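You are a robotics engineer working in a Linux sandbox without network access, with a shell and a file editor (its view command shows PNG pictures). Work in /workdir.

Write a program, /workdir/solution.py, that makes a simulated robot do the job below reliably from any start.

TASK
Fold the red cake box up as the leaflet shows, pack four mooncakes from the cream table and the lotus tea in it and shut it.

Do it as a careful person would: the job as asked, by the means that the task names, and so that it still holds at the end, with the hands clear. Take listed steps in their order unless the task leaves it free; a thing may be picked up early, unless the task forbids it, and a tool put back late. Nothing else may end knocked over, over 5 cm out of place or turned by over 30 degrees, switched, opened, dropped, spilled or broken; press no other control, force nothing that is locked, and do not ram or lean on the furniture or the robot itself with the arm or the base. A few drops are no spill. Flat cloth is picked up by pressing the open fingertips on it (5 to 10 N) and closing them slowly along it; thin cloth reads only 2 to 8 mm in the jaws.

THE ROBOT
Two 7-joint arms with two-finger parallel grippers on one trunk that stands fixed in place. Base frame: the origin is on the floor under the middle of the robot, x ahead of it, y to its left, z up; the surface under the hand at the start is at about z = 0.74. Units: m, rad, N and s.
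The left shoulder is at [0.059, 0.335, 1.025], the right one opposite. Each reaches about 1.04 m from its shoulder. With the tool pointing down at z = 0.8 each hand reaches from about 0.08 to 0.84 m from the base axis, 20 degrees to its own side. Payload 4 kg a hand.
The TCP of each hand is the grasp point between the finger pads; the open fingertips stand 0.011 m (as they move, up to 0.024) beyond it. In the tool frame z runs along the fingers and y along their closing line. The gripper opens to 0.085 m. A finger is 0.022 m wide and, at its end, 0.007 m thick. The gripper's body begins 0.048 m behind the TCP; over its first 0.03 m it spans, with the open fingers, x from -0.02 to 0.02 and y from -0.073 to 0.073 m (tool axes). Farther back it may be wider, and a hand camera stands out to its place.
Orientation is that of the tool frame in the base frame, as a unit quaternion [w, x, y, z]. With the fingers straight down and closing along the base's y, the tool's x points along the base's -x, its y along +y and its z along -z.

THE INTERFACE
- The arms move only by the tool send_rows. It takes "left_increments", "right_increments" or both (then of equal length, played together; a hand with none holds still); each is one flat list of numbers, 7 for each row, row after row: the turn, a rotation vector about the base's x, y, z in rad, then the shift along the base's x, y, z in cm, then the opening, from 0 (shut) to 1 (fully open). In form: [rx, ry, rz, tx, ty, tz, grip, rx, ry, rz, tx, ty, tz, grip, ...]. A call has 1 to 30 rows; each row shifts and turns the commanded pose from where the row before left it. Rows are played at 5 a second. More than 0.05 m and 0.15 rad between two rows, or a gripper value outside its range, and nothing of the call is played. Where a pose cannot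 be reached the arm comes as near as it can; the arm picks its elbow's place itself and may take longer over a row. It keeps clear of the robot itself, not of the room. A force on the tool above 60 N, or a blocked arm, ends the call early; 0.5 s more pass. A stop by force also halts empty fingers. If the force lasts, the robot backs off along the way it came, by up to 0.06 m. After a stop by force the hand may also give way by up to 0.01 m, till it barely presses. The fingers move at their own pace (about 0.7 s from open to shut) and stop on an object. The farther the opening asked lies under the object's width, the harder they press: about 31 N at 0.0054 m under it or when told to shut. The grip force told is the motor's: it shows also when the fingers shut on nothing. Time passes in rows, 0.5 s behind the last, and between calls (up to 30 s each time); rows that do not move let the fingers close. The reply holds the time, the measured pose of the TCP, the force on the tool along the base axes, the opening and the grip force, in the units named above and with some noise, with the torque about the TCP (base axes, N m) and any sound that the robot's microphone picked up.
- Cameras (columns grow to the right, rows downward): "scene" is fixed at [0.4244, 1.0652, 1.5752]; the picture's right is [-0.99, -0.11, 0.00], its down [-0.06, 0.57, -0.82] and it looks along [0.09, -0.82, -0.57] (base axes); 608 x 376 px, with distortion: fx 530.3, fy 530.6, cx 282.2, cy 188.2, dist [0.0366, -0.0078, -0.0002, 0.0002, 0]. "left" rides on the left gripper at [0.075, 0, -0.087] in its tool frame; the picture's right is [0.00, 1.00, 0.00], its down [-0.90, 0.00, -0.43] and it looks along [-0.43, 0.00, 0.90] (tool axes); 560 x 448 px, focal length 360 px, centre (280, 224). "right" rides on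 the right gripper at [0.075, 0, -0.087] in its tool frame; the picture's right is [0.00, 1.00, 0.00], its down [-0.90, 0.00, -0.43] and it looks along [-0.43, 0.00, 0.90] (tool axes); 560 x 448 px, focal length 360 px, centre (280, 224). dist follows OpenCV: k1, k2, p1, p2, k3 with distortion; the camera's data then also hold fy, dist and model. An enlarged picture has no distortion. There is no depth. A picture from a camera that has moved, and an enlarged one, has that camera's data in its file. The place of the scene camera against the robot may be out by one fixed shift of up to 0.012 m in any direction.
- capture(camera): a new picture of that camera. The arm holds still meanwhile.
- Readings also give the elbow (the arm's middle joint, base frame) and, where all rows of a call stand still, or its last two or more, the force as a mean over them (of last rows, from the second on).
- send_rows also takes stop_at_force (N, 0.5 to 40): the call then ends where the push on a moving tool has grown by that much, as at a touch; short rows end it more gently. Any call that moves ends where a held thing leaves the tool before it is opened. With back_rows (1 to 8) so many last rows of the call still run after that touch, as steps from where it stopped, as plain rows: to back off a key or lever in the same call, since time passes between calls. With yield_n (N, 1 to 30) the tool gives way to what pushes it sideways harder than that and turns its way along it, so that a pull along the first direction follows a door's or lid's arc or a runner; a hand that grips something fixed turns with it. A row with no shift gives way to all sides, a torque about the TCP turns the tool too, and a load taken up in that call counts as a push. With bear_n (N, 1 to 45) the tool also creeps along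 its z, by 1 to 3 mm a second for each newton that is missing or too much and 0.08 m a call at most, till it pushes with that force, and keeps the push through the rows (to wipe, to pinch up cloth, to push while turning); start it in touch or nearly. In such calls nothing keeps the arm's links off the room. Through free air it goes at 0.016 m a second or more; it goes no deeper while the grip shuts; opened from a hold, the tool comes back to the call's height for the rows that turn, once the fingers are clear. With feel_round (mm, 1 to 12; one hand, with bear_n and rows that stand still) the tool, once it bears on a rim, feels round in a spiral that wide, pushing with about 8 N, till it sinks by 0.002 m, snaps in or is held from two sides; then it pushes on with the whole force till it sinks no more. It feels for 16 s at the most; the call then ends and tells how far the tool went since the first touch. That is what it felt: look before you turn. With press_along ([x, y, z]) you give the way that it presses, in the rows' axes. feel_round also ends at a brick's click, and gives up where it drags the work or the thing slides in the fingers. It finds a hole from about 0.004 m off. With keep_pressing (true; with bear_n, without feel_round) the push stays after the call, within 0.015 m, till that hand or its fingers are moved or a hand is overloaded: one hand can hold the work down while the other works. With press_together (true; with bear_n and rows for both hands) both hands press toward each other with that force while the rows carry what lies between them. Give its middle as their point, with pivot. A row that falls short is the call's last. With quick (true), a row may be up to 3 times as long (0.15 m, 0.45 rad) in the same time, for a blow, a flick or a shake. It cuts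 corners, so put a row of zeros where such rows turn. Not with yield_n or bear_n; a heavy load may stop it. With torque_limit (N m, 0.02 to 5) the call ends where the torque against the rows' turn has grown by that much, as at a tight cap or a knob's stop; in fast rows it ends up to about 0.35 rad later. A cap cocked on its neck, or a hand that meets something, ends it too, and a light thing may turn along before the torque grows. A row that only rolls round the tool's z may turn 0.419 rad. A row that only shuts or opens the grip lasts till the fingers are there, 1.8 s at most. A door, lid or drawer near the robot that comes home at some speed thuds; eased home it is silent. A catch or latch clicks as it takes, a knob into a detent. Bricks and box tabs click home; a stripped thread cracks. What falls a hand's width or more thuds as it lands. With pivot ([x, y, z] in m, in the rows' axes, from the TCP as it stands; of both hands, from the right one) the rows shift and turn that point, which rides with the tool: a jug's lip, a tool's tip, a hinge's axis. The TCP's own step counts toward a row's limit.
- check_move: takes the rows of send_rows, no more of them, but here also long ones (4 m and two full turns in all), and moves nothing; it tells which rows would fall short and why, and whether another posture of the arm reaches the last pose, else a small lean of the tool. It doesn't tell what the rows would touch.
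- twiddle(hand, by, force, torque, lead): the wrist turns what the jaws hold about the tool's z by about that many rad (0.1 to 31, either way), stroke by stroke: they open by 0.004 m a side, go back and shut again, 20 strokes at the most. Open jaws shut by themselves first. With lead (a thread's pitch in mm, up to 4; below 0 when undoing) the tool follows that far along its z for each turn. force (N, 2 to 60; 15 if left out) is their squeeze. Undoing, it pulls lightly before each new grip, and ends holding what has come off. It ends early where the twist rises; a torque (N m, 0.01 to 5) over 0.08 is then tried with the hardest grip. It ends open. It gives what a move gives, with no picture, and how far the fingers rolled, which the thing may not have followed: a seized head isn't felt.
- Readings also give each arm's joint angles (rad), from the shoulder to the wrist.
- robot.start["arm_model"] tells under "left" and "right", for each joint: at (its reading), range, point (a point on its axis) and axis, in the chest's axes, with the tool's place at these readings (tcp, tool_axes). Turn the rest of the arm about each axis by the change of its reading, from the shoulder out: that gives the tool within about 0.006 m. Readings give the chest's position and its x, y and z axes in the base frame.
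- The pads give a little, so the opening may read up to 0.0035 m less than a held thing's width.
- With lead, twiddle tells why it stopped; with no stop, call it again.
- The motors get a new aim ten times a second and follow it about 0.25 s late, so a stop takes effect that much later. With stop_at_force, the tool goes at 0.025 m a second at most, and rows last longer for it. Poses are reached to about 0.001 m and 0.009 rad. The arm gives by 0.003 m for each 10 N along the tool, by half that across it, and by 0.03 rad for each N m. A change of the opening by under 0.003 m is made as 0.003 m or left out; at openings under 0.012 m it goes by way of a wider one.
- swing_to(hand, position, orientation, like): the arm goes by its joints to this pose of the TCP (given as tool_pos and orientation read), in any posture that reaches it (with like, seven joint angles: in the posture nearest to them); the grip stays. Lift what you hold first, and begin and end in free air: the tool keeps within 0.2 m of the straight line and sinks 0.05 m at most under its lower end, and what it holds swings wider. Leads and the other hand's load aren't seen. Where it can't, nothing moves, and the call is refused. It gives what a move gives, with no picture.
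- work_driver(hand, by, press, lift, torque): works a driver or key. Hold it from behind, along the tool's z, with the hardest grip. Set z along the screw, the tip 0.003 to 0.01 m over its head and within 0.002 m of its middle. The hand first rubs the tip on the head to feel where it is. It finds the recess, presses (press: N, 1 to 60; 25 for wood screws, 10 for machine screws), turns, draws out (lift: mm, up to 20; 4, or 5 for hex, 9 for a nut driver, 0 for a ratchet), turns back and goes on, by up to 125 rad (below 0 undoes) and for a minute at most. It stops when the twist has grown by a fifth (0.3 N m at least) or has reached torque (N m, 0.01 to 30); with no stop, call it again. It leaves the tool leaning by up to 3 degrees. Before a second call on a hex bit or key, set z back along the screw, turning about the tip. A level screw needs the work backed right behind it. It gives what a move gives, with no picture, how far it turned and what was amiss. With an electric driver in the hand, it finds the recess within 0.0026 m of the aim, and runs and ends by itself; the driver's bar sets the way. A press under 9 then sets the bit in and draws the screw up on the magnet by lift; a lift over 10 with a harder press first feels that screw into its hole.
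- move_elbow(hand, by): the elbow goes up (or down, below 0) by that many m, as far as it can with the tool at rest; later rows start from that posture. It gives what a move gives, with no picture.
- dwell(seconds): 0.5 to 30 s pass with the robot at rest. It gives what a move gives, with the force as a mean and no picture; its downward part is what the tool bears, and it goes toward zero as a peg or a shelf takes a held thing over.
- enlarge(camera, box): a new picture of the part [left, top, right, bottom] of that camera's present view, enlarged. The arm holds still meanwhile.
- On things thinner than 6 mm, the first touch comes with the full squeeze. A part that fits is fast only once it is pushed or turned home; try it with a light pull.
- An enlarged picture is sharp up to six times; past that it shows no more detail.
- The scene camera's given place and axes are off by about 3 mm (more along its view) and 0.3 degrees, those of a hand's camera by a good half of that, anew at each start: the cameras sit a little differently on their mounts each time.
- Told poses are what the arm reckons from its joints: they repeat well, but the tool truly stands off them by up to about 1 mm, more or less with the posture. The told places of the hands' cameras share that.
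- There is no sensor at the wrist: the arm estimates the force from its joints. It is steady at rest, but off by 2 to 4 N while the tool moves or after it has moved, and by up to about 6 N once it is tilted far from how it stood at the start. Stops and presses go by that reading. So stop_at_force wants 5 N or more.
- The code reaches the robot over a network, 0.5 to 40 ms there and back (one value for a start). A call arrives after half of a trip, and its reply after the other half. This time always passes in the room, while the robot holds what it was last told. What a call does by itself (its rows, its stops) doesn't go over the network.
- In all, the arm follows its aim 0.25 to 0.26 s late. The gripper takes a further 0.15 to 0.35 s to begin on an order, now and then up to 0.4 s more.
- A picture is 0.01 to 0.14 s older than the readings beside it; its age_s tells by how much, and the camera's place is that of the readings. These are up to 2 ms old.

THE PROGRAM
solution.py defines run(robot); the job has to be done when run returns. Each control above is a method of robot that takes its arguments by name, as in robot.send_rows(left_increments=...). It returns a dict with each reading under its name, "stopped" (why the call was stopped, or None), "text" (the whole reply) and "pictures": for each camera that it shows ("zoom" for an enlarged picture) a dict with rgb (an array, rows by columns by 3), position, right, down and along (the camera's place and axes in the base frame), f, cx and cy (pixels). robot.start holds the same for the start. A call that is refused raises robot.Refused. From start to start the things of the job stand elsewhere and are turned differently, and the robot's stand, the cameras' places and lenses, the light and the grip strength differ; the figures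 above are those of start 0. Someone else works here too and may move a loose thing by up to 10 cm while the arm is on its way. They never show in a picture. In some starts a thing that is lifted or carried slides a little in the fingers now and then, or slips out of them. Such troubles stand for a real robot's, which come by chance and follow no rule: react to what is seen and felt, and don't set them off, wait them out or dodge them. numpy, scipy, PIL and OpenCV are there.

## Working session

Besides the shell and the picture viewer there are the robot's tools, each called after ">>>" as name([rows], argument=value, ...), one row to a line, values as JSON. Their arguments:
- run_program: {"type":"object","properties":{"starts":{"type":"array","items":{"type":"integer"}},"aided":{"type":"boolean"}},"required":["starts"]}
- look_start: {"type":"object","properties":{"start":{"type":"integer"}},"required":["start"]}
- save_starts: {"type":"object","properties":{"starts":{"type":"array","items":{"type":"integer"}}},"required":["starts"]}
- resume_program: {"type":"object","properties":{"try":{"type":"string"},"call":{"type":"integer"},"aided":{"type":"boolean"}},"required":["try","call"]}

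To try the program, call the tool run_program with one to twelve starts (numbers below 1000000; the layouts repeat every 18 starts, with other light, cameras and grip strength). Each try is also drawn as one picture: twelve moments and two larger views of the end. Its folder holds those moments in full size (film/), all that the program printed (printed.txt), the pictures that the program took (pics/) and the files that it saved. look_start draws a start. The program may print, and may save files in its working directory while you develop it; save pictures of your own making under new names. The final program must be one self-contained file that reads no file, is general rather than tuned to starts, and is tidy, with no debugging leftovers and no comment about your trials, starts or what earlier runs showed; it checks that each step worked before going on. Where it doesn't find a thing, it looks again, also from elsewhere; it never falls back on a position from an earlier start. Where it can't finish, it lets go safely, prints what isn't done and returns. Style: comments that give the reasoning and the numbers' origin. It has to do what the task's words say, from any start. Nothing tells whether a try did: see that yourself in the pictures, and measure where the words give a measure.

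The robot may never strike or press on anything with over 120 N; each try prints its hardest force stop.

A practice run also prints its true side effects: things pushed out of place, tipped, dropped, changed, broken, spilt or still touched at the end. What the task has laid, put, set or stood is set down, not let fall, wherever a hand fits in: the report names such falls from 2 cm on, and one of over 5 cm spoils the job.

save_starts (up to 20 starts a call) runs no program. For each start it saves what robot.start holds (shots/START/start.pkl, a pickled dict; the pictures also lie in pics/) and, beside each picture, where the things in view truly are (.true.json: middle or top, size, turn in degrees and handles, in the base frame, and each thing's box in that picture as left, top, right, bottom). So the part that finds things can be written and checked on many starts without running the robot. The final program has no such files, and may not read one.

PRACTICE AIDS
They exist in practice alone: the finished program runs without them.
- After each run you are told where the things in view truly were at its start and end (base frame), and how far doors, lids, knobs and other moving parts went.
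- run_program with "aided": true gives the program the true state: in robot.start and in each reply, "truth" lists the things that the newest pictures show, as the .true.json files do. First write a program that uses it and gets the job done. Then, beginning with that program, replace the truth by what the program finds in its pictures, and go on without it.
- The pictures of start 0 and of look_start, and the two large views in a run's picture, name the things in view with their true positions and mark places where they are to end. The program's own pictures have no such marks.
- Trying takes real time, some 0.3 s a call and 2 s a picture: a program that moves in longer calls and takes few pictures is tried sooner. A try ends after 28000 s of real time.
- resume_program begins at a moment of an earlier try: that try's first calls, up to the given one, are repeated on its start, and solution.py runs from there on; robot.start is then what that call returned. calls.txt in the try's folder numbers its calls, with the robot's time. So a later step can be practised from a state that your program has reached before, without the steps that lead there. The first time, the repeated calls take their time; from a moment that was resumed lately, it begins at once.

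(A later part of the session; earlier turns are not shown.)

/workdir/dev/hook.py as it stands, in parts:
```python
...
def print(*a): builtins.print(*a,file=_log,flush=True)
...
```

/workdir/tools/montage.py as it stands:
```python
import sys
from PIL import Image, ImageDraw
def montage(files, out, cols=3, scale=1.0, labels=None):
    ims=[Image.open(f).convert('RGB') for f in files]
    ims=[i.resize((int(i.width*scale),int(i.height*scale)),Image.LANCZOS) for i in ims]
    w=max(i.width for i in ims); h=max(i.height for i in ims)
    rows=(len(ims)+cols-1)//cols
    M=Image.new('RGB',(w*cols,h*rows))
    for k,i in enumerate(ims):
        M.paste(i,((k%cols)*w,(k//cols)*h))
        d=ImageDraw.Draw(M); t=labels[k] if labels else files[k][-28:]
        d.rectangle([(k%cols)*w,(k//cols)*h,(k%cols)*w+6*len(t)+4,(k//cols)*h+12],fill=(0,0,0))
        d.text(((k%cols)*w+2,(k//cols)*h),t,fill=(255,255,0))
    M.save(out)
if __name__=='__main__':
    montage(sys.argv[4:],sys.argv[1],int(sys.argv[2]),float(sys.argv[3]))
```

```bash
cd /workdir; cat src/70_pack.py src/80_shut.py; cat dev/hook.py dev/m1.py dev/m3.py; cat tools/build.py tools/log.sh tools/ana.py
```

```text
# ------------------------------------------------------------------------------------------------
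# Packing.

# The places keep 10 from each other and from where wings and flap come down. At the back the jaws
# close along Y and at the front along X, for there the open fingers find room. The back is filled
# first, and from the near side, so that no cake is carried over another.
Slot = namedtuple("Slot", "kind at axis")
SLOTS = [Slot("cake", vec(-58, -30), 0), Slot("cake", vec(0, -5), 0),
         Slot("cake", vec(-54, 38), 90), Slot("cake", vec(54, 38), 90),
         Slot("tea", vec(59, -32), 0)]
WANTED = {"cake": 4, "tea": 1}
SQUASH = {"cake": 5.7, "tea": 2.0}   # asked under a thing's width for about 4 N; cake dents at 7
CARRY = 80                           # a carried thing's middle: 15 more than clears the walls
LANE = 170                           # X at which a hand passes between the lid and the leaflet


def slot_of(job, item):
    """The index of the slot in which the thing lies well, or None."""
    for k, slot in enumerate(SLOTS):
        if (item.kind == slot.kind and item.size == POSTURES[item.kind][0]
                and np.linalg.norm(job.local(item.at) - slot.at) < 12):
            return k
    return None


def choose_grip(job, hand, item):
    """The yaw at which the open fingers best fit beside the thing, and its width between them."""
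    arms, at = job.arms, job.local(item.at)
    others = [job.local(o.at) for o in job.items if np.linalg.norm(o.at - item.at) > 35]
    walls = np.linspace(*FLOOR[[0, 1]], 30), np.linspace(*FLOOR[[1, 2]], 30)
    walls = np.vstack([*walls, -walls[0], -walls[1]])
    # With the camera away from the shoulder the hand can lean toward it without tilting the jaws.
    best = 180 * SIDE[hand] + bearing(item.at - SHOULDER[hand][:2]) - arms.frame.heading
    if item.kind == "tea":
        grips = [(best + wrap(item.heading - arms.frame.heading + 90 * k - best),
                  item.size[1 - k % 2]) for k in range(4)]
    else:
        grips = [(best + a, item.size[0]) for a in range(-90, 91, 15)]

    def merit(grip):
        yaw, width = grip
        fingers = np.array([at + (spin(yaw) @ (x, y * (width / 2 + 20), 0))[:2]
                            for x in (-FINGER, 0, FINGER) for y in (-1, 1)])
        room = min([np.linalg.norm(fingers[:, None] - walls, axis=2).min() - 8]
                   + [np.linalg.norm(fingers - other, axis=1).min() - 30 for other in others])
        return min(room, 8) - 0.05 * abs(yaw - best) - 100 * (abs(yaw + arms.frame.heading) > 280)
    return max(grips, key=merit)


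def by_pads(at, height, yaw, pitch, gap):
    """The pose with the pads' middle there, and the hand leaning by `pitch` away from its camera."""
    return pose((*at, height), yaw, pitch * ray(yaw), gap, by=(0, 0, -9))


def fetch(job, item, slot):
    arms, start = job.arms, job.local(item.at)
    hand = "left" if start[1] > 0 else "right"
    place_yaw = (180 + slot.axis) * SIDE[hand]

    def plan(item):
        """The thing is set down with the pitch that it was taken with, so that it stands level."""
        yaw, width = choose_grip(job, hand, item)
        at = job.local(item.at)
        for pitch in np.arange(np.interp(at[0], (170, 230), (0, 12)), 26, 2):  # off the leaflet
            ends = [arms.to_base(by_pads(p, 14, a, pitch, width))
                    for p, a in ((at, yaw), (slot.at, place_yaw))]
            if all(np.abs(within_reach(hand, p) - p).max() < 2 for p in ends):
                break
        return at, yaw, pitch, width

    # Someone may shift the thing while the hand comes, so it is taken only once it was seen twice
    # in one place from close above.
    height = 130
    for _ in range(8):
        at, yaw, pitch, width = plan(item)
        over = by_pads(at, height, yaw, pitch, width + 22)
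        if arms.now(hand)[2] > 250:
            arms.travel({hand: moved(over, z=arms.now(hand)[2] - over[2] - 50)})
        arms.move(hand, over)
        job.items = [o for o in job.items if o is not item]
        seen = [o for o in job.note_items(job.view(hand)) if o.kind == item.kind
                and np.linalg.norm(o.at - item.at) < (130 if slot_of(job, o) is None else 35)]
        if not seen and height == 220:
            raise Trouble(f"the {item.kind} is not where it was seen")
        if not seen:
            height = 220
            continue
        before, item = item, min(seen, key=lambda o: np.linalg.norm(o.at - item.at))
        print('   item', height, item.kind, job.local(item.at), '%.0f' % item.heading, item.size, '%.2f' % item.match, 'yaw %.0f pitch %.0f' % (yaw, pitch), terr(job, item))
        if height == CARRY and np.linalg.norm(item.at - before.at) < 5:
            break
        height = CARRY
    at, yaw, pitch, width = plan(item)
    grip = width - SQUASH[item.kind]
    middle = item.size[2] / 2 + 1

    low = by_pads(at, job.floor_at(item.at) + middle, yaw, pitch, width + 22)
    arms.move(hand, moved(low, z=25), step=20)
    arms.lower(hand, low)
    job.items = [o for o in job.items if o is not item]
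    # A cake gives 1 mm for 1.9 N. The jaws can't make small steps, so they open before each try.
    for _ in range(3):
        arms.move(hand, moved(low, gap=grip + 5), moved(low, gap=grip + 5), *[moved(low, gap=grip)] * 3)
        print('   grip', grip, arms.gap(hand), arms.squeeze(hand))
        if arms.squeeze(hand) > 3.8:
            break
        grip -= min((5 - arms.squeeze(hand)) / 1.9, 1.5)
    else:
        raise Trouble(f"the jaws missed the {item.kind}")

    def aloft(at, yaw, pitch):
        return by_pads(at, CARRY, yaw, pitch, grip)

    way = [aloft(at, yaw, pitch)]
    if at[1] < -HALF_Y - 30:                       # round the raised lid
        way += [aloft((LANE, min(at[1], -340) if at[0] < LANE - 20 else at[1]), place_yaw, 0),
                aloft((LANE, -90), place_yaw, 0), aloft((LANE - 30, slot.at[1]), place_yaw, pitch)]
    elif at[1] > HALF_Y + 40:
        way += [aloft((slot.at[0], HALF_Y + 40), place_yaw, pitch)]
    arms.move(hand, *way, aloft(slot.at, place_yaw, pitch), step=25, carrying=True)
    say(job, 'carried', hand)
    down = by_pads(slot.at, CARD + middle, place_yaw, pitch, grip)
    arms.move(hand, moved(down, z=10), moved(down, z=3), down, step=18, carrying=True)
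    say(job, 'down', hand)
    down = moved(down, gap=width + 5)
    arms.move(hand, down, down, down, moved(down, z=70), step=25)


def next_move(job):
    """The thing to fetch next and its slot. What lies askew in the box is put right first; then
    come the cakes, those from the right hand's side for the back, and last the tea."""
    loose = [item for item in job.items if slot_of(job, item) is None]
    for item in sorted(loose, key=lambda item: (not job.floor_at(item.at), item.kind == "tea",
                                                job.local(item.at)[1])):
        free = [slot for slot in SLOTS if slot.kind == item.kind
                and all(other is item or np.linalg.norm(job.local(other.at) - slot.at) > 52
                        for other in job.items)]
        if job.floor_at(item.at):
            free.sort(key=lambda slot: np.linalg.norm(job.local(item.at) - slot.at))
        if free:
            return item, free[0]
    return None


def pack(job):
    for _ in range(9):
        if len({slot_of(job, item) for item in job.items} - {None}) == len(SLOTS):
            return
        move = next_move(job)
        if not move:
            raise Trouble("something is missing")
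        try:
            fetch(job, *move)
        except Trouble as trouble:
            print(f"Trouble with a {move[0].kind}: {trouble}")
        job.look({})
        print('   items', *['%s%s%s%s' % (i.kind[0], job.local(i.at).round(), '' if i.size == POSTURES[i.kind][0] else i.size, terr(job, i)) for i in job.items])


# ------------------------------------------------------------------------------------------------
# Shutting. `wall` is the back wall's angle and `lid` the lid's against the table, so that the shut
# box has 90 and 180.

def lid_point(wall, lid, along, off):
    """In the back crease's plane: so far along the lid from its root, and so far off its middle."""
    return HINGE + WALL * ray(wall) + along * ray(lid) + off * behind(lid)


def tuck_lid(job):
    """The right hand's open fingers take back wall and lid over, one finger on each. The left hand
    stops the box from sliding, and then bends the flap in behind the front wall."""
    arms = job.arms
    back = Crease(arms, "back wall", "right", -180)
    front = Crease(arms, "front wall", "left", 180)
    gap, clear = 70, ROUND + CARD / 2
    span = gap + 2 * ROUND

    def under(wall, lid, along):
        return back.tips(lid_point(wall, lid, along, clear) + ray(-69) * span / 2, 69, gap)

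    def astride(wall, lid, push):
        lower = HINGE + 41 * ray(wall) + clear * behind(wall)
        root = lid_point(wall, lid, 0, clear - 2)
        ahead = (root - lower) @ ray(lid)
        upper = root + ray(lid) * (np.sqrt(ahead ** 2 + span ** 2 - np.sum((root - lower) ** 2))
                                   - ahead)
        return back.tips((upper + lower) / 2 - (push, 0), 180 - bearing(upper - lower) % 360, gap)

    def finger(u, z):
        return front.tips((u, z), 65, 0)

    def lower_lid(aim, wanted):
        """The arm gives, so where its upper finger truly is tells the lid's angle."""
        for _ in range(3):
            at = max(back.tips_now(), key=lambda tip: tip[1]) - lid_point(90, 0, 0, 0)
            short = wanted - bearing(at) - np.degrees(np.arcsin(clear / np.linalg.norm(at)))
            print('   lid', wanted, aim, short)
            if short < 1:
                break
            aim += min(short, 6)
            back.move(astride(90, aim, 3), step=4)
        return aim

    rest = job.angles["back wall"] - 6
    first = under(rest, rest, 150)
    arms.travel({"left": finger(45, 75), "right": moved(first, y=-70, z=110)})
    arms.go({"left": [finger(20, 43), finger(6, 43)], "right": [moved(first, y=-60), first]})
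    back.move(under(38, 50, 140), under(44, 70, 125), under(50, 92, 100), step=14)
    say(job, 'under'); peek(job)
    back.move(*[astride(*p) for p in ((47, 115, 0), (65, 116, 0), (80, 118, 3), (90, 120, 5),
                                      (90, 135, 5), (90, 150, 4), (90, 163, 3))], step=8, degrees=4)
    say(job, 'over'); peek(job)
    # At 162 the flap's edge hangs 18 over the front wall.
    aim = lower_lid(163, 162)
    front.move(finger(28, 43), finger(28, 81))
    say(job, 'left off'); peek(job)
    front.move(finger(2, 81), finger(-19, 81), step=6)
    say(job, 'flap'); peek(job)
    arms.go({"left": [finger(-14, 66)], "right": [astride(90, aim + 9, 3)]}, step=4)
    aim = lower_lid(aim + 9, 170)
    say(job, 'down'); peek(job)
    front.move(finger(2, 66), finger(32, 71), step=8)
    back.move(astride(90, aim + 10, 3), step=4)
    aim = lower_lid(aim + 10, 181)
    say(job, 'shut'); peek(job)
    arms.wait(HOLD)
    back.move(*[astride(90, lid, -3) for lid in (180, 176, 170)], moved(astride(90, 170, -3), y=-20, z=60), step=8)
    peek(job)


import builtins, time
_log=open('log.txt','w')
def print(*a): builtins.print(*a,file=_log,flush=True)
np.set_printoptions(precision=1,suppress=True,linewidth=200)
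class Proxy:
    def __init__(s,robot,n=0): s._r=robot; s.n=n; s.T={}; s.start=robot.start; s.Refused=robot.Refused; s.pics=0; s.clock=0; s.things=[]; s.tclock=-1
    def __getattr__(s,name):
        f=getattr(s._r,name)
        def g(**k):
            r=f(**k); s.n+=1; s.clock=r.get('clock',s.clock)
            if name=='capture':
                s.pics+=1; builtins.print(repr((s.pics,k['camera'],[t for t in r.get('truth',[]) if t['name'] in('mooncake','lotus tea','red cake box')])),file=open('truth.txt','a'))
                for t in r.get('truth',[]):
                    if t['name'].startswith('red cake box'): s.T[t['name'].replace('red cake box ','').replace('left','far').replace('right','near').replace('lid wing','wing').replace('lid flap','flap')]=t
                new=[t for t in r.get('truth',[]) if t['name'] in('mooncake','lotus tea')]
                s.things=new+[t for t in s.things if s.clock-s.tclock<1 and all(np.linalg.norm(np.subtract(t['centre'],u['centre']))>.01 for u in new)]; s.tclock=s.clock
            x=[l for l in r['text'].split('\n') if l.strip() and not l.startswith(('left_','right_','chest','clock')) and 'joints allow' not in l and 'stops so far' not in l]
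            if name!='capture' and (x or r['stopped']): print('   !! #%d t=%.1f'%(s.n,s.clock),str(x or r['stopped'])[:230])
            return r
        return g
def short(n): return ''.join(w[0] for w in n.split())
def report(job,names=(),tag='look'):
    R=job.robot; b=R.T.get('red cake box'); s='%s #%d t=%.0f p%d %s'%(tag,R.n,R.clock,R.pics,job.arms.frame.place)
    if b: s+=' err%s'%(job.arms.frame.place-vec(b['centre'][0]*1000,b['centre'][1]*1000,wrap(b['yaw']-180)))
    for n in PANELS:
        t=R.T.get(n,{}).get('now')
        if n in names: s+=' %s=%.0f/%s'%(short(n),job.angles[n],'%.0f'%t if t is not None else '?')
        elif t is not None and abs(t-job.angles[n])>4: s+=' (%s %.0f)'%(short(n),t)
    print(s)
    if b: builtins.print(repr(dict(n=R.n,pics=R.pics,place=job.arms.frame.place.tolist(),angles=dict(job.angles),box=[b['centre'],b['yaw']],true={n:t.get('now') for n,t in R.T.items()},names=list(names),white={h:np.array(job.white[h]).tolist() for h in HANDS})),file=open('looks.txt','a'))
_look=Job.look
def look(job,unknown,*a,**k):
    job.robot.T={}; r=_look(job,unknown,*a,**k); report(job,unknown); return r
Job.look=look
def say(job,t='',hs=HANDS):
    a=job.arms
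    print('  %-7s #%d'%(t,job.robot.n),*['%s %s F%s g%.1f/%.0f'%(h[0],a.tip(h),a.force(h),a.gap(h),a.squeeze(h)) for h in ([hs] if isinstance(hs,str) else hs)])
def peek(job,t=''):
    R=job.robot; R.T={}
    for c in PEEK: R.capture(camera=c)
    b=R.T.get('red cake box'); print('   peek #%d'%R.n,b and job.arms.frame.from_base(np.array(b['centre'])*1000)[:2],b and (round(wrap(b['yaw']-180-job.arms.frame.heading)),b['tilt']),*['%s=%.0f'%(short(n),R.T[n]['now']) for n in PANELS if 'now' in R.T.get(n,{})])
PEEK=['scene']
def dump(job,name):
    st=dict(n=job.robot.n,place=job.arms.frame.place.tolist(),aim={h:job.arms.aim[h].tolist() for h in HANDS},white={h:np.array(job.white[h]).tolist() for h in HANDS},angles={k:float(v) for k,v in job.angles.items()},edge=float(job.edge),cam=job.camera_error.tolist(),goal=job.goal.place.tolist(),items=[(i.kind,i.at.tolist(),float(i.heading),i.size,float(i.match),bool(i.whole)) for i in job.items])
    builtins.print(name,repr(st),file=open('states.txt','a')); print('== %s #%d t=%.0f real %.0f'%(name,job.robot.n,job.robot.clock,time.time()-T0))
def restore(robot,st):
    job=Job(Proxy(robot,st['n'])); job.arms.frame=Frame(*st['place']); job.arms.aim={h:np.array(v) for h,v in st['aim'].items()}
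    job.white={h:np.array(v) for h,v in st['white'].items()}; job.angles=st['angles']; job.edge=st['edge']; job.camera_error=np.array(st.get('cam',np.zeros((2,2)))); job.goal=Frame(*st['goal'])
    job.items=[Item(k,np.array(a),h,s,m,True) for k,a,h,s,m,*_ in st['items']]; return job
T0=time.time()
def terr(job,item):
    T=[t for t in job.robot.things if (t['name']=='mooncake')==(item.kind=='cake')]
    if not T: return ''
    t=min(T,key=lambda t:np.linalg.norm(np.array(t['centre'][:2])*1000-item.at))
    return 'err%s'%(item.at-np.array(t['centre'][:2])*1000)+(' %.0f'%((item.heading-t['yaw']+90)%180-90) if item.kind=='tea' else '')+(' tilt%d'%t['tilt'] if t['tilt'] else '')
def el(job):
    s=job.arms.state; print(*['%s elbow %s q %s'%(h,np.array(s[h+'_elbow'])*1000,np.round(np.array(s[h+'_joint angles'])*57.3)) for h in HANDS])
def run(robot):
    job=Job(Proxy(robot))
    try:
        lay_out(job); print('edge',job.edge,table_edge(job.views),'goal',job.goal.place); dump(job,'laid')
        fold_sides(job); dump(job,'sides')
        fold_ears(job,'front'); dump(job,'ears')
        crease_front(job); job.look({'front wall':(0,100),'wall top':(0,100)}); dump(job,'creased')
        if job.angles['front wall']<30: return
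        roll_front(job); job.angles.update({'front wall':90,'wall top':90,'inner wall':90}); job.look({'far side':(70,100),'near side':(70,100)}); dump(job,'rolled')
        job.arms.travel({'left':moved(ON_FRONT_WALL,z=30)}); job.arms.press('left',ON_FRONT_WALL,30); say(job,'seat'); job.look({}); print('clicks',job.arms.clicks); dump(job,'seated')
    except Trouble as e:
        print('TROUBLE',e); say(job); peek(job)
PEEK+=['left','right']
def run(robot):
    job=restore(robot,STATE); a=job.arms; a.frame=Frame(564.3,122,-2)
    try:
        tuck_lid(job)
        job.stand_back()
        a.travel({'left':pose((0,190,200),270,(0,45)),'right':pose((0,-190,200),-270,(0,-45))}); peek(job); a.wait(20); peek(job); dump(job,'shut')
    except Trouble as e:
        print('TROUBLE',e); say(job); peek(job); el(job)
"""build.py main.py [run state] -> solution.py with dev hook"""
import sys,glob
s=''.join(open(f).read() for f in sorted(glob.glob('/workdir/src/*.py')))
if len(sys.argv)>1:
    s+=open('/workdir/dev/hook.py').read(); st=None
    if len(sys.argv)>2:
        st=[l.split(' ',1)[1] for l in open(glob.glob(f'/workdir/runs/{sys.argv[2]}*/states.txt')[0]) if l.split()[0]==sys.argv[3]][-1]
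        print('resume at call',eval(st)['n'])
    s+=f'STATE={st}\n'+open(sys.argv[1]).read()
open('/workdir/solution.py','w').write(s); compile(s,'s','exec')
#!/bin/bash
# usage: log.sh [width] [grep -v pattern] [grep pattern]   (all starts of the newest try)
n=$(ls /workdir/runs | tail -1 | cut -d_ -f1); date +%T
for d in /workdir/runs/${n}_*; do echo "#### $(basename $d)"; grep -Ev "${2:-zzzz}" $d/log.txt | grep -E "${3:-.}" | cut -c1-${1:-170}; tail -3 $d/printed.txt 2>/dev/null | cut -c1-250; done
import sys,glob,json,time,pickle,os
sys.path.insert(0,'/workdir/tools'); from util import load
exec(''.join(open(f).read() for f in sorted(glob.glob('/workdir/src/[1-5]*.py'))))
np.set_printoptions(precision=1,suppress=True,linewidth=200)
def looks(run):
    d=glob.glob(f'/workdir/runs/{run}*')[0]; fs=sorted(glob.glob(d+'/pics/*.png'),key=lambda f:int(os.path.basename(f).split('_')[0]))
    fs=[f for f in fs if not os.path.basename(f).startswith('000')]
    n=len(open(d+'/truth.txt').readlines()) if os.path.exists(d+'/truth.txt') else eval(open(d+'/looks.txt').readlines()[-1])['pics']; fs=fs[-n:]
    for l in open(d+'/looks.txt'):
        L=eval(l); pair=fs[L['pics']-2:L['pics']]
        if len(pair)==2 and pair[0].endswith('left.png') and pair[1].endswith('right.png'):
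            L['files']=pair; L['tp']=vec(L['box'][0][0]*1000,L['box'][0][1]*1000,wrap(L['box'][1]-180))
            L['tang']={**L['angles'],**{k:v for k,v in L['true'].items() if v is not None}}
            yield L
def views(L,off=True): return [View(load(f),np.array(L['white'][h],float)) for f,h in zip(L['files'],HANDS)]
def overlay(v,f,frame,angles,scale=2):
    im=cv2.resize(load(f)['rgb'][...,::-1],None,fx=scale,fy=scale,interpolation=cv2.INTER_CUBIC).copy()
    for n,(P,nn) in card_shape(angles).items():
        P=frame.to_base(P); nn=frame.axes@nn; P=P+nn*1.5*np.sign(nn@(v.eye-P[0]))
        cv2.polylines(im,[np.int32(np.round(((v.pixels(P)+.5)*scale-.5)*16))],True,(0,255,0),1,cv2.LINE_AA,4)
    return im
```

```bash
cd /workdir; ls runs | tail -20; ls runs/056_start4 runs/056_start4/pics | tail -40; cat runs/056_start4/log.txt; ls *.png notes* 2>/dev/null; ls /tmp/*.png | tail -30
```

```text
043_start3
043_start4
043_start5
043_start6
043_start7
043_start8
044_start1
045_start1
046_start1
047_start4
047_start7
048_start7
049_start4
050_start4
051_start4
052_start4
053_start4
054_start4
055_start4
056_start4
413_left.json
413_left.png
414_right.json
414_right.png
416_scene.json
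416_scene.png
417_left.json
417_left.png
418_right.json
418_right.png
420_scene.json
420_scene.png
421_left.json
421_left.png
422_right.json
422_right.png
426_scene.json
426_scene.png
427_left.json
427_left.png
428_right.json
428_right.png
431_scene.json
431_scene.png
432_left.json
432_left.png
433_right.json
433_right.png
437_scene.json
437_scene.png
438_left.json
438_left.png
439_right.json
439_right.png
441_scene.json
441_scene.png
442_left.json
442_left.png
443_right.json
443_right.png
  under   #351 l [-0.6 89.4 42.9] F[ 1.4  0.8 -0.1] g0.0/27 r [   0.3 -129.2  102.2] F[-2.8  1.1  0.1] g70.1/0
   peek #354 [-0.3 -0. ] (0, 0) fw=89 wt=84 iw=96 bw=76 l=4 f=67 fs=89 fw=90 fbe=90 ns=89 nw=89 nbe=88
  over    #355 l [ 0.1 91.8 42.6] F[ 1.7  4.1 -0.5] g0.0/27 r [  1.  -52.8  57.3] F[-2.2 -2.1  1.6] g71.5/1
   peek #358 [0.6 3. ] (0, 0) fw=90 wt=84 iw=96 bw=90 l=68 f=67 fs=89 fw=90 fbe=91 ns=89 nw=89 nbe=91
   lid 162 163 -0.7399801150428105
  left off #359 l [ -0.5 111.1  80.4] F[ 1.   1.2 -0.2] g0.0/27 r [  1.2 -52.4  55.8] F[-0.9  0.1  1.3] g71.3/0
   peek #362 [0.5 5. ] (0, 0) fw=89 wt=83 iw=96 bw=91 l=70 f=67 fs=89 fw=90 fbe=91 ns=89 nw=89 nbe=91
  flap    #363 l [-0.1 66.4 80.7] F[0.2 5.8 0.9] g0.0/27 r [  1.3 -53.9  57.3] F[-1.5 -2.1  2.6] g72.0/3
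   peek #366 [0.5 5. ] (0, 0) fw=89 wt=83 iw=96 bw=86 l=72 f=119 fs=89 fw=90 ns=89 nw=89
   lid 170 172 0.3003900957907697
  down    #367 l [-0.5 70.6 64. ] F[ 1.8  4.7 -1.4] g0.0/27 r [  0.9 -51.3  53.8] F[-0.3 -2.7  5.8] g72.7/6
   peek #370 [0.5 5. ] (0, 0) fw=89 wt=83 iw=96 bw=88 l=77 f=119 fs=89 ns=89 nw=89
   !! #372 t=641.7 ['stopped in row 2 (right hand): the held thing left the tool; the commanded pose is now the measured one']
   lid 181 182 -0.9058067057279899
  shut    #373 l [  0.1 115.5  69.3] F[ 1.1  1.  -0.9] g0.0/27 r [  0.7 -50.   44.6] F[ 2.1 -0.3  2.5] g70.8/1
   peek #376 [0.5 5. ] (0, 0) fw=89 wt=83 iw=96 bw=90 l=89 f=91 fs=89 ns=89 nw=89
   peek #381 [0.5 5. ] (0, 0) fw=89 wt=83 iw=96 bw=90 l=90 f=90 fs=89 ns=89 nw=89
   peek #387 [0.5 5. ] (0, 0) fw=89 wt=83 iw=96 bw=90 l=90 f=90 fs=89 fw=90 ns=89 nw=89
   peek #391 [0.5 5. ] (0, 0) fw=89 wt=83 iw=96 bw=90 l=90 f=90 fs=89 fw=90 ns=89 nw=89
== shut #391 t=678 real 120ls: cannot access '/tmp/*.png': No such file or directory
```

```bash
cd /workdir; fs=$(ls runs/056_start4/pics/*.png | tail -6); echo $fs; python3 tools/montage.py /tmp/m.png 3 1 $fs
```

```text
runs/056_start4/pics/437_scene.png runs/056_start4/pics/438_left.png runs/056_start4/pics/439_right.png runs/056_start4/pics/441_scene.png runs/056_start4/pics/442_left.png runs/056_start4/pics/443_right.png
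```

View /tmp/m.png

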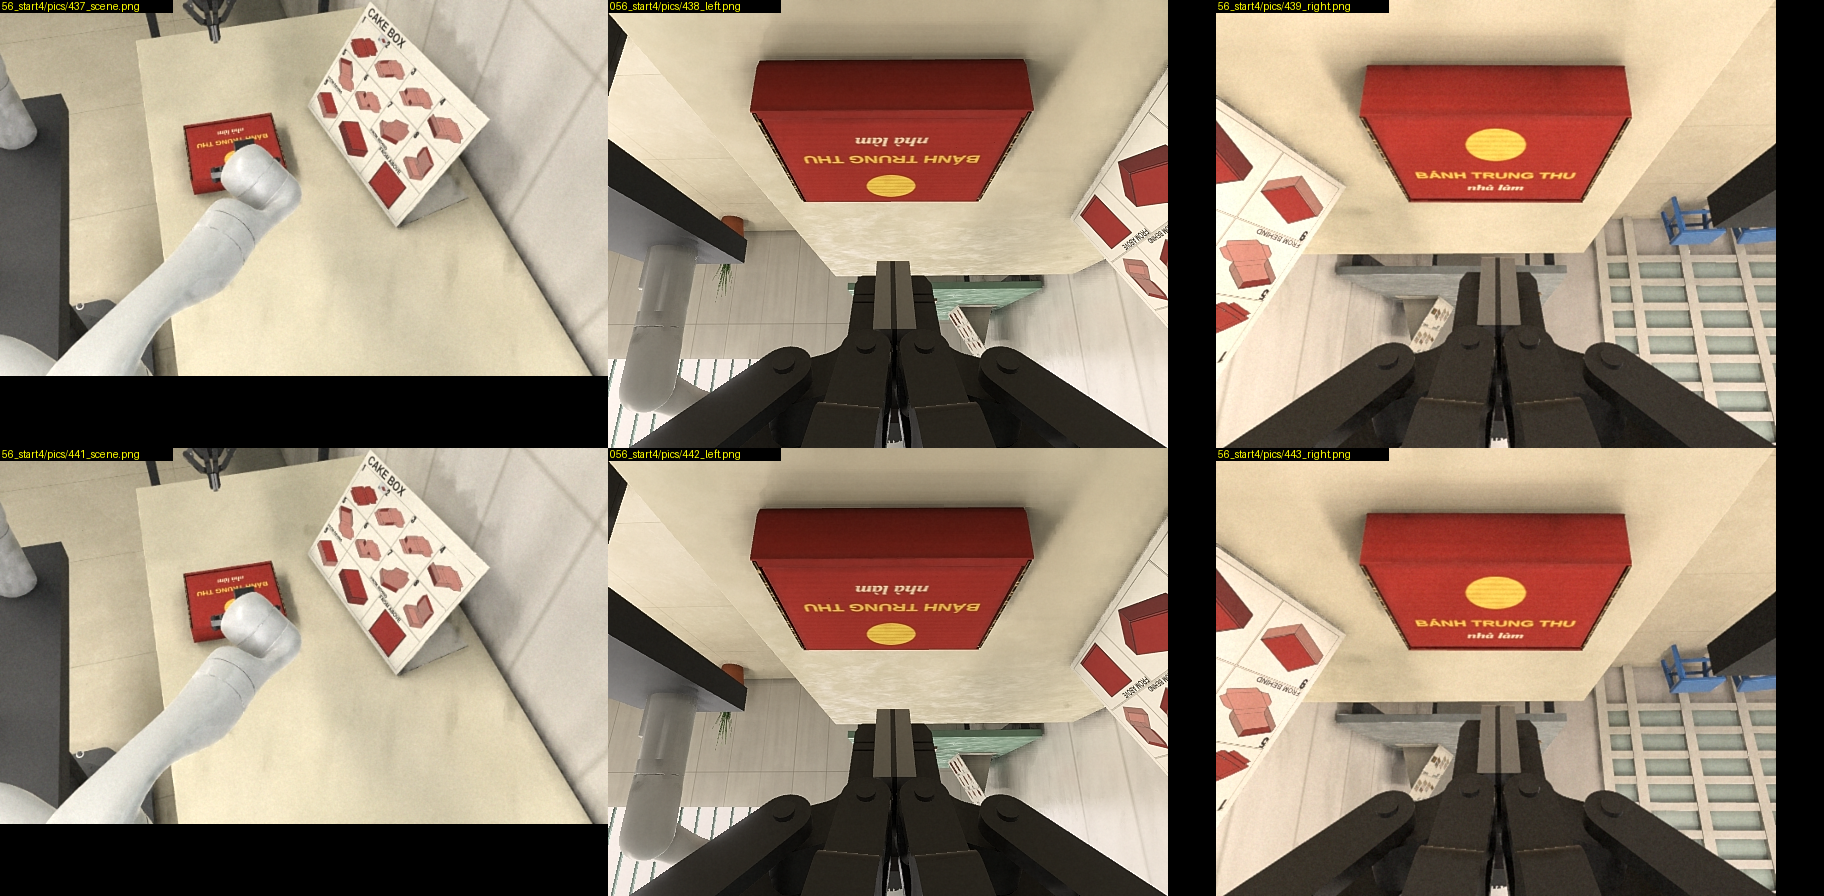

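```bash
cd /workdir; ls; ls /tmp | head -30; ls start0 start0/pics; ls shots | head -30; nproc
```

```text
dev
pics
runs
shots
solution.py
src
start0
tools
view
bash_jobs.1000
bash_tool_1275dce8-57c5-4914-bc1e-855bdaa7f6fd
lay.pkl
lay.py
log.txt
m.png
o.py
t1.py
t2.py
t3.py
t4.py
t5.py
t6.py
start0:
pics

start0/pics:
000_left.json
000_left.png
000_right.json
000_right.png
000_scene.json
000_scene.png
0
1
10
11
12
13
14
15
16
17
2
3
4
5
6
7
8
9
2
```

```bash
cd /workdir; ls view pics | head -60; ls runs | head -12; ls runs/001*/pics runs/002*/pics 2>/dev/null | head -40
```

```text
pics:

view:
a.png
b.png
002_start14
003_start17
004_start17
005_start17
006_start17
007_start17
008_start17
009_start17
010_start17
011_start17
012_start17
013_start0
runs/002_start14/pics:
000_left.json
000_left.png
000_right.json
000_right.png
000_scene.json
000_scene.png
001_zoom.json
001_zoom.png
005_left.json
005_left.png
006_zoom.json
006_zoom.png
007_zoom.json
007_zoom.png
008_zoom.json
008_zoom.png
009_zoom.json
009_zoom.png
010_zoom.json
010_zoom.png
011_zoom.json
011_zoom.png
012_zoom.json
012_zoom.png
013_zoom.json
013_zoom.png
014_zoom.json
014_zoom.png
```

```bash
cd /workdir; python3 tools/montage.py /tmp/m.png 4 0.75 runs/002_start14/pics/0{06,07,08,09,10,11,12,13,14}_zoom.png runs/002_start14/pics/005_left.png; python3 -c "
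from PIL import Image; print(Image.open('/tmp/m.png').size)"
```

```text
(1680, 1008)
```

View /tmp/m.png

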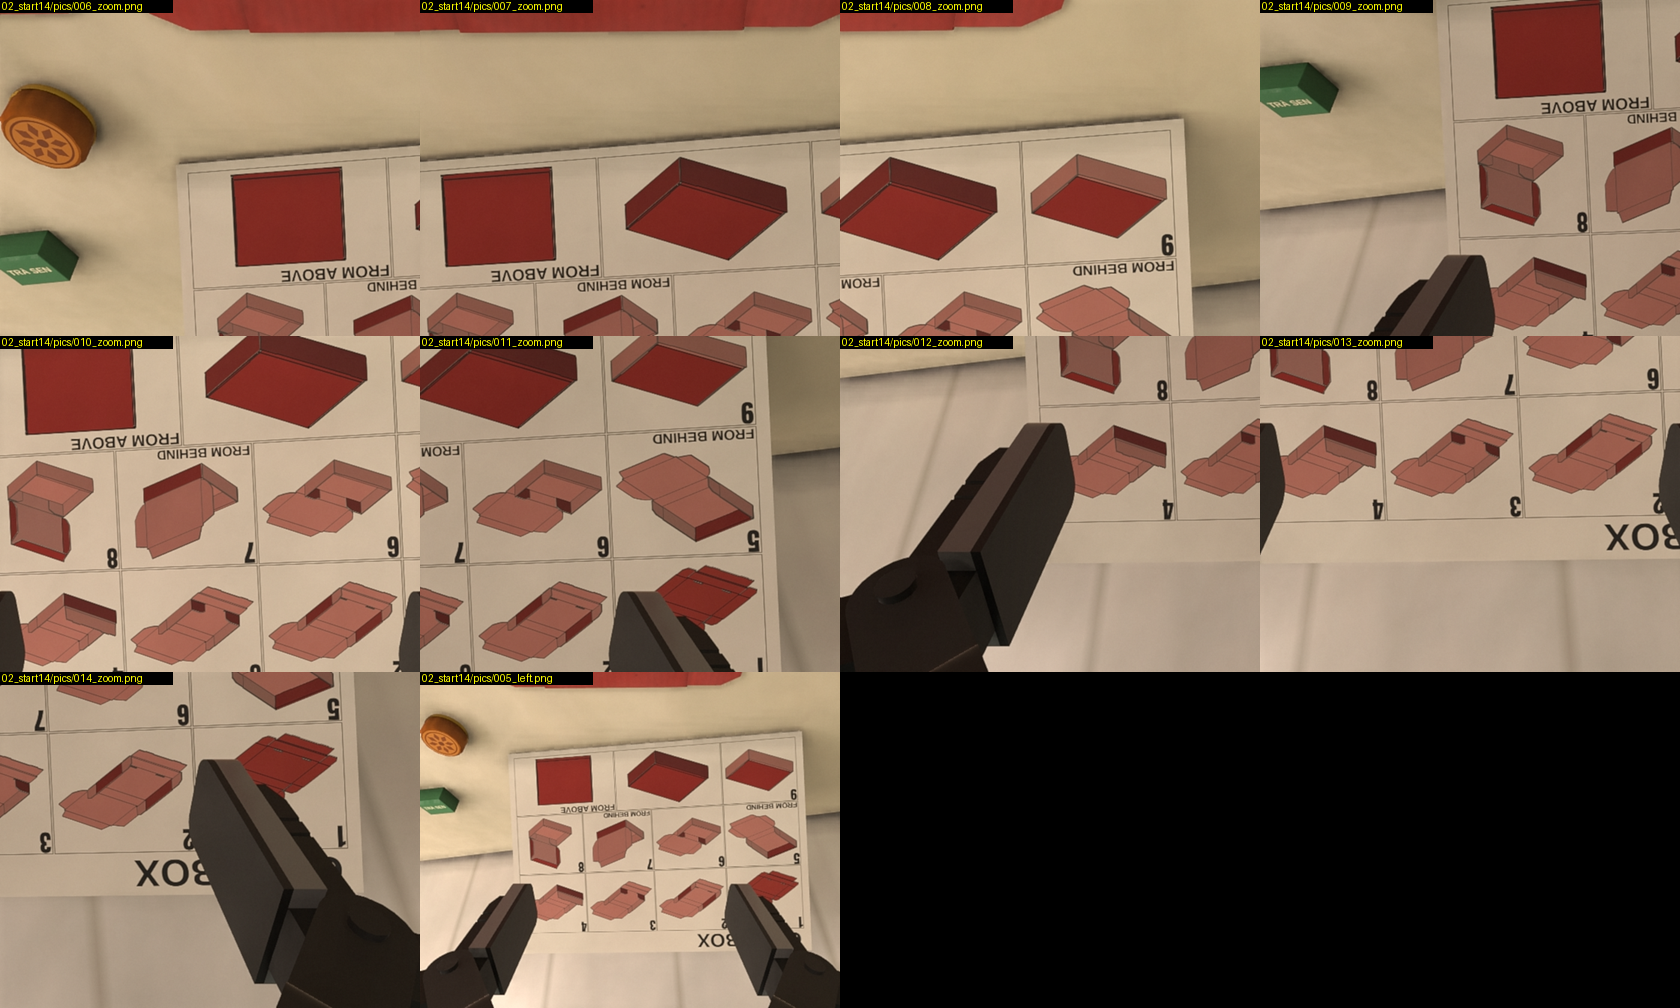

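```bash
cd /workdir; cut -c1-190 runs/047_start4/log.txt | tail -48; echo; cut -c1-190 runs/052_start4/log.txt; echo; cat dev/m2.py
```

```text
  slid    #21 l [-2.5 37.1  3.7] F[ 7.7 -1.4 13.1] g0.0/24 r [   6.2 -218.4    3.2] F[-7.2 -0.2 14. ] g0.0/24
look #25 t=41 p8 [566.1 118.9  -8.8] err[-0.9 -0.1  0.2]
  slid    #34 l [-1.9 35.7  4.2] F[5.2 0.4 8.6] g0.0/24 r [   4.5 -217.9    3.3] F[-8.2  0.8 16.8] g0.0/24
look #38 t=54 p10 [563.4 119.9  -3.3] err[ 0.4 -1.1 -0.3]
  slid    #48 l [-0.4 35.5  4.1] F[ 8.1  0.5 11.7] g0.0/24 r [  -0.5 -218.     3.5] F[ 0.4  1.7 13.9] g0.0/24
look #52 t=68 p12 [554.9 120.2  -2. ] err[-0.1 -0.8  0. ]
edge 368.5 369.5 goal [548.5 120.    0. ]
== laid #52 t=68 real 117
   bite [35.9 -0.4] [46.5 -0.6] [15.7  5.9] [50.2 -0.7  6.8] [-1.7 -1.2 36.7]
  first   #61 l [-162.4   16.1   14.9] F[-14.7   1.8  -0.9] g0.0/24
   bite [36.  0.] [47.8 -0.5] [18.8  6.9] [48.7 -0.7  6.7] [-0.2 -0.3 35.7]
   over 143 aim 147 is 141.2 [-27.3  23.9] [-6.1  1.9  7.9] [560.5 120.   -2. ]
   over 143 aim 150 is 143.9 [-28.3  22.5] [-5.9  1.8  8.9] [560.5 120.   -2. ]
   off [('right', array([-1.2,  1.8,  1.5]))]
look #74 t=110 p14 [559.6 120.2  -2.2] err[ 0.6 -0.8 -0.2] ns=82/83 nfe=-8/-6 nbe=-8/?
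   bite [40.2 -2. ] [48.2 -0.2] [13.7  0.6] [-48.6  -1.9   6.8] [-4.4 -1.6 41.8]
  first   #82 l [154.7  16.1  18. ] F[1.8 1.1 0.4] g0.0/18
   bite [37.  -2.6] [47.6  0. ] [15.7  1.7] [-48.8  -1.9   6.8] [-5.4 -1.3 41.7]
   over 143 aim 147 is 137.2 [-25.6  25.7] [4.2 1.  8. ] [558.4 120.9  -2.2]
   over 143 aim 154 is 140.7 [-27.1  24.2] [6.  1.  9.1] [558.3 120.9  -2.2]
   over 143 aim 157 is 142.8 [-27.8  23. ] [ 5.4  1.5 10.6] [558.4 120.9  -2.2]
look #95 t=153 p16 [558.  119.7  -1.9] err[ 0.  -1.3  0.1] fs=82/83 ffe=-6/-6 fbe=-8/?
== sides #95 t=153 real 273
  ear     #101 l [-76.5  52.7  21.8] F[0.7 0.3 1.4] g0.0/18 r [  1.2 -44.7   6.6] F[-3.9  0.2 19.7] g0.0/24
  ear     #106 l [80.4 53.5 21.7] F[-0.   1.1  0.6] g0.0/18 r [  1.6 -44.5   6.6] F[-3.4  0.7 19.4] g0.0/23
look #112 t=194 p18 [559.4 121.3  -1.7] err[ 0.4 -0.7 -0.7] fs=74/75 ffe=88/89 ns=76/77 nfe=88/88
== ears #112 t=194 real 345
   bite [91.6 -1.3] [102.1  -0.2] [12.3  2.8] [  2.3 -45.    6.8] [-2.9 -0.3 43.2]
  first   #122 l [  2.3 187.1  38.5] F[ 0.8 10.7  2.3] g0.0/24
   bite [88.9 -1.6] [99.5 -0.3] [13.6  2.7] [  2.3 -47.5   6.6] [-2.9 -0.7 43.3]
  up      #128 l [ 2.1 91.1 89.5] F[-0.6  3.3  2.3] g0.0/24 r [  2.3 -47.5   6.6] F[-2.7 -0.7 43.3] g0.0/24
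  bent    #129 l [ 2.8 54.8 59.7] F[-4.3  2.4 15.2] g0.0/23 r [  2.4 -47.5   6.6] F[-2.1 -0.5 42.9] g0.0/24
   off [('left', array([ 2.2,  1.5, -0.1]))]
look #136 t=241 p20 [560.9 121.3  -1.5] err[ 0.9  0.3 -0.5] fw=56/52 wt=83/34 (iw 6) (fs 82) (ns 82)
== creased #136 t=241 real 436
  roll1   #144 l [ 0.9 67.1 43.7] F[-0.8  2.   9.7] g47.3/3 r [  1.  -44.2   6.8] F[-1.   1.6 39.8] g0.0/24
  roll2   #145 l [ 1.6 74.1 14.6] F[0.7 0.  4.9] g27.6/1 r [  1.  -44.2   6.8] F[-1.2  1.4 40.1] g0.0/24
  peek  #146 t=262 p21 [560.9 121.3  -1.5] err[ 0.9  0.3 -0.5] (fw 89) (wt 96) (iw 55) (fs 90) (ns 90)
  push-8  #147 l [ 1.5 78.4 11.6] F[0.9 0.5 5.7] g19.7/30 r [  1.  -44.2   6.8] F[-1.   1.4 39.7] g0.0/24
  push-4  #148 l [ 1.7 79.5 11.5] F[-0.  -2.8  5.3] g17.5/23 r [  1.  -44.2   6.8] F[-1.2  1.5 39.8] g0.0/24
  push0   #149 l [ 1.6 83.2 11.6] F[-0.6 -4.7  5.4] g9.1/34 r [  1.  -44.2   6.8] F[-0.9  1.9 39.4] g0.0/24
look #154 t=272 p23 [559.6 119.8  -1.5] err[-0.4 -1.2 -0.5] (wt 73) (iw 106) fs=88/88 ns=88/88
== rolled #154 t=272 real 493
   !! #157 t=277.0 ['heard: click, click']
  seat    #159 l [ 0.4 82.1 50.7] F[ 0.7  1.3 29. ] g0.0/24 r [   1.5 -254.3  294.8] F[ 0.2  0.5 -0.4] g0.0/18
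look #163 t=281 p25 [555.  120.3  -0.8] err[-1.  -0.7  0.2] (wt 84) (iw 96)
clicks 2
== seated #163 t=281 real 509

  grip    #269 l [61.9 11.1  6. ] F[-0.5  1.6 26.6] g0.0/23 r [-101.  -183.9   15.6] F[-1.   2.4 -0.8] g2.9/29
  top     #270 l [63.8 13.1  5.7] F[-0.1  5.  26.8] g0.0/24 r [-103.4  -78.6  102.6] F[-2.6 -6.2  0.7] g3.1/28
  peek  #271 t=499 p1 [561.4 120.3  -1.1] err[-1.6 -5.7  1.9] (wt 84) (iw 96) (bw 87) (l -14)
left elbow [ 440.   501.9 1084.9] q [-23.  83. -82.  78.  69.  67.  40.] right elbow [ 351.9 -105.  1226.8] q [ 39.  62. -37.  52.  41.  97.  20.]
look #277 t=514 p3 [563.9 120.8  -1.8] err[-1.1 -3.2  0.2] (wt 84) (iw 96) bw=38/? l=0/-0
== back #277 t=514 real 52
   item 130 cake [ 300.9 -317.1] 29 (52, 52, 27) 0.91 yaw -169 pitch 14 err[-0.5  0.2]
   item 80 cake [ 301.6 -318.5] 29 (52, 52, 27) 0.88 yaw -169 pitch 14 err[ 0.2 -1.2]
  grip    #285 r [ 304.6 -317.8    7.8] F[-0.4  0.3  3.6] g47.3/4
  carried #286 r [-56.4 -30.5  72.7] F[-0.2  1.   0.6] g47.3/4
  down    #287 r [-55.9 -30.8  10.6] F[-0.6 -0.3  3.9] g47.3/4
look #291 t=537 p7 [564.2 120.6  -1.8] err[-0.8 -3.4  0.2] (wt 84) (iw 96)
   items c[-72.4 -41.7](52, 27, 52) c[ 156.7 -308.8] c[141.3 208.6] t[ 271.2 -453. ] c[-114.4  217.4](52, 27, 52) | true [-59.2 -31.5] [-132.2  218.3] [ 158.8 -310.6] [139.2 210. ] [ 272.1 -
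   item 130 cake [ 158.5 -311.3] 2 (52, 52, 27) 0.91 yaw -166 pitch 0 err[-0.4 -0.7]
   item 80 cake [ 159.4 -311.5] 16 (52, 52, 27) 0.76 yaw -166 pitch 0 err[ 0.5 -0.9]
  grip    #299 r [ 159.3 -311.5    7. ] F[-0.3 -0.2 -0.6] g46.8/4
  carried #300 r [-57.  -31.2  71.6] F[ 0.2  0.  -0.7] g46.8/4
  down    #301 r [-54.4 -26.4  29.6] F[-2.8 -2.1 27.4] g48.5/10
look #305 t=558 p11 [564.1 120.3  -1.8] err[ 0.1 -3.7  0.2] (wt 84) (iw 96)
   items c[-79.9 -22.5] c[141.1 209. ] t[ 272.7 -446.1] c[-114.3  217.7](52, 27, 52) | true [-59.1 -31.2] [-57.1 -30.2] [-132.1  218.6] [139.3 210.2] [ 272.2 -441.8]
Trouble with a cake: the cake is not where it was seen
look #313 t=566 p15 [563.3 119.7  -1.5] err[-0.7 -4.3  0.5] (wt 84) (iw 96)
   items c[-79.1 -22.1] c[142.5 208.9] t[ 270.9 -447. ] c[-112.3  219. ](52, 27, 52) | true [-58.5 -30.2] [-56.6 -29.2] [-130.1  220. ] [141.2 210.1] [ 270.4 -442.8]
Trouble with a cake: the cake is not where it was seen
look #321 t=575 p19 [564.6 120.3  -2.2] err[ 0.6 -3.7 -0.2] (wt 84) (iw 96)
   items c[-80.8 -19.3] c[138.9 209.9] t[ 274.8 -444.5] c[-116.  217.](52, 27, 52) | true [-59.4 -31.6] [-57.4 -30.5] [-133.9  217.8] [137.6 211. ] [ 274.3 -440.3]
Trouble with a cake: the cake is not where it was seen
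   off [('left', array([ 1.5,  2.6, -0.8]))]
look #330 t=584 p23 [564.7 120.1  -2.2] err[ 0.7 -3.9 -0.2] (wt 84) (iw 96)
   items c[-83.8 -20.9] c[139.5 210.7] t[ 274.7 -444.3] c[-116.2  217.2](52, 27, 52) | true [-59.5 -31.3] [-57.6 -30.3] [-134.  218.] [137.4 211.3] [ 274.2 -440. ]
Trouble with a cake: the cake is not where it was seen
look #338 t=592 p27 [564.6 120.1  -2.1] err[ 0.6 -3.9 -0.1] (wt 84) (iw 96)
   items c[-80.8 -19.7] c[139.8 210.7] t[ 274.2 -444.6] c[-115.7  217.4](52, 27, 52) | true [-59.5 -31.3] [-57.5 -30.2] [-133.6  218.2] [137.9 211.1] [ 273.6 -440.4]
Trouble with a cake: the cake is not where it was seen
look #346 t=601 p31 [564.4 120.1  -2.1] err[ 0.4 -3.9 -0.1] (wt 84) (iw 96)
   items c[-80.9 -20.1] c[139.5 209.7] t[ 274.3 -444.6] c[-115.6  217.4](52, 27, 52) | true [-59.3 -31.2] [-57.4 -30.2] [-133.5  218.2] [138.  211.1] [ 273.8 -440.4]
Trouble with a cake: the cake is not where it was seen
look #354 t=610 p35 [564.6 119.4  -2.1] err[ 0.6 -4.6 -0.1] (wt 84) (iw 96)
   items c[-80. -21.] c[140.  210.6] t[ 274.1 -444. ] c[-115.8  218. ](52, 27, 52) | true [-59.5 -30.6] [-57.5 -29.6] [-133.6  218.8] [137.8 211.7] [ 273.6 -439.8]
Trouble with a cake: the cake is not where it was seen
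look #362 t=618 p39 [564.2 119.9  -1.8] err[ 0.2 -4.1  0.2] (wt 84) (iw 96)
   items c[-82.  -21.4] c[141.4 209.7] c[-114.2  216.7](52, 27, 52) t[ 272.6 -445.7] | true [-59.2 -30.9] [-57.3 -29.8] [-132.3  218.9] [139.2 210.6] [ 272.1 -441.5]
Trouble with a cake: the cake is not where it was seen
look #370 t=626 p43 [564.3 119.7  -1.7] err[ 0.3 -4.3  0.3] (wt 84) (iw 96)
   items c[-79.6 -22.4] c[140.7 209.9] c[-113.2  219.1](52, 27, 52) t[ 271.8 -445.9] | true [-59.4 -30.5] [-57.4 -29.5] [-132.1  219.4] [139.3 210.7] [ 271.3 -441.6]
   off [('right', array([0.4, 1.2, 2.3]))]
Trouble with a cake: the cake is not where it was seen
look #379 t=635 p47 [563.8 119.7  -1.7] err[-0.2 -4.3  0.3] (wt 84) (iw 96)
   items c[-79.9 -20.7] c[141.3 210.4] c[-113.6  217.6](52, 27, 52) t[ 272.3 -445.8] | true [-58.9 -30.5] [-56.9 -29.4] [-131.6  219.4] [139.8 210.7] [ 271.8 -441.6]
Trouble with a cake: the cake is not where it was seen
look #387 t=644 p51 [564.2 119.7  -1.7] err[ 0.2 -4.3  0.3] (wt 84) (iw 96)
   items c[-80.5 -21.3] c[140.8 210.2] c[-114.7  217.8](52, 27, 52) t[ 271.3 -446.2] | true [-59.3 -30.4] [-57.4 -29.4] [-131.6  219.6] [139.8 210.5] [ 270.8 -442. ]
Trouble with a cake: the cake is not where it was seen
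look #395 t=652 p55 [563.6 119.9  -1.6] err[-0.4 -4.1  0.4] (wt 84) (iw 96)
   items c[-77. -20.] c[141.7 209. ] c[-112.2  217.7](52, 27, 52) t[ 271.3 -446.9] | true [-58.7 -30.6] [-56.8 -29.5] [-130.7  219.5] [140.7 210. ] [ 270.8 -442.6]
Trouble with a cake: the cake is not where it was seen
look #403 t=660 p59 [563.7 120.1  -1.7] err[-0.3 -3.9  0.3] (wt 84) (iw 96)
   items c[-78.2 -20.6] c[141.6 209.4] c[-113.5  216.8](52, 27, 52) t[ 272.5 -446.2] | true [-58.8 -30.9] [-56.8 -29.8] [-131.4  219. ] [140.  210.3] [ 271.9 -442. ]
== packed #403 t=660 real 238

def run(robot):
    job=restore(robot,STATE); arms=job.arms
    try:
        held={h:fingertip((0,y,CARD),270*SIDE[h],(0,8*SIDE[h])) for h,y in(('left',50),('right',-230))}
        arms.travel({h:moved(p,z=30) for h,p in held.items()})
        for h in HANDS: arms.press(h,held[h],9)
        say(job,'down'); held={h:arms.now(h) for h in HANDS}
        for d in (5,10,20,30):
            arms.go({h:[moved(held[h],x=-d)] for h in HANDS},step=10); say(job,'d%d'%d); peek(job)
        job.look({})
        for n in ('far side','near side'):
            fold_panel(job,n,141); job.look({n:(-5,130)})
        dump(job,'sides')
    except Trouble as e:
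        print('TROUBLE',e); say(job); peek(job)
```

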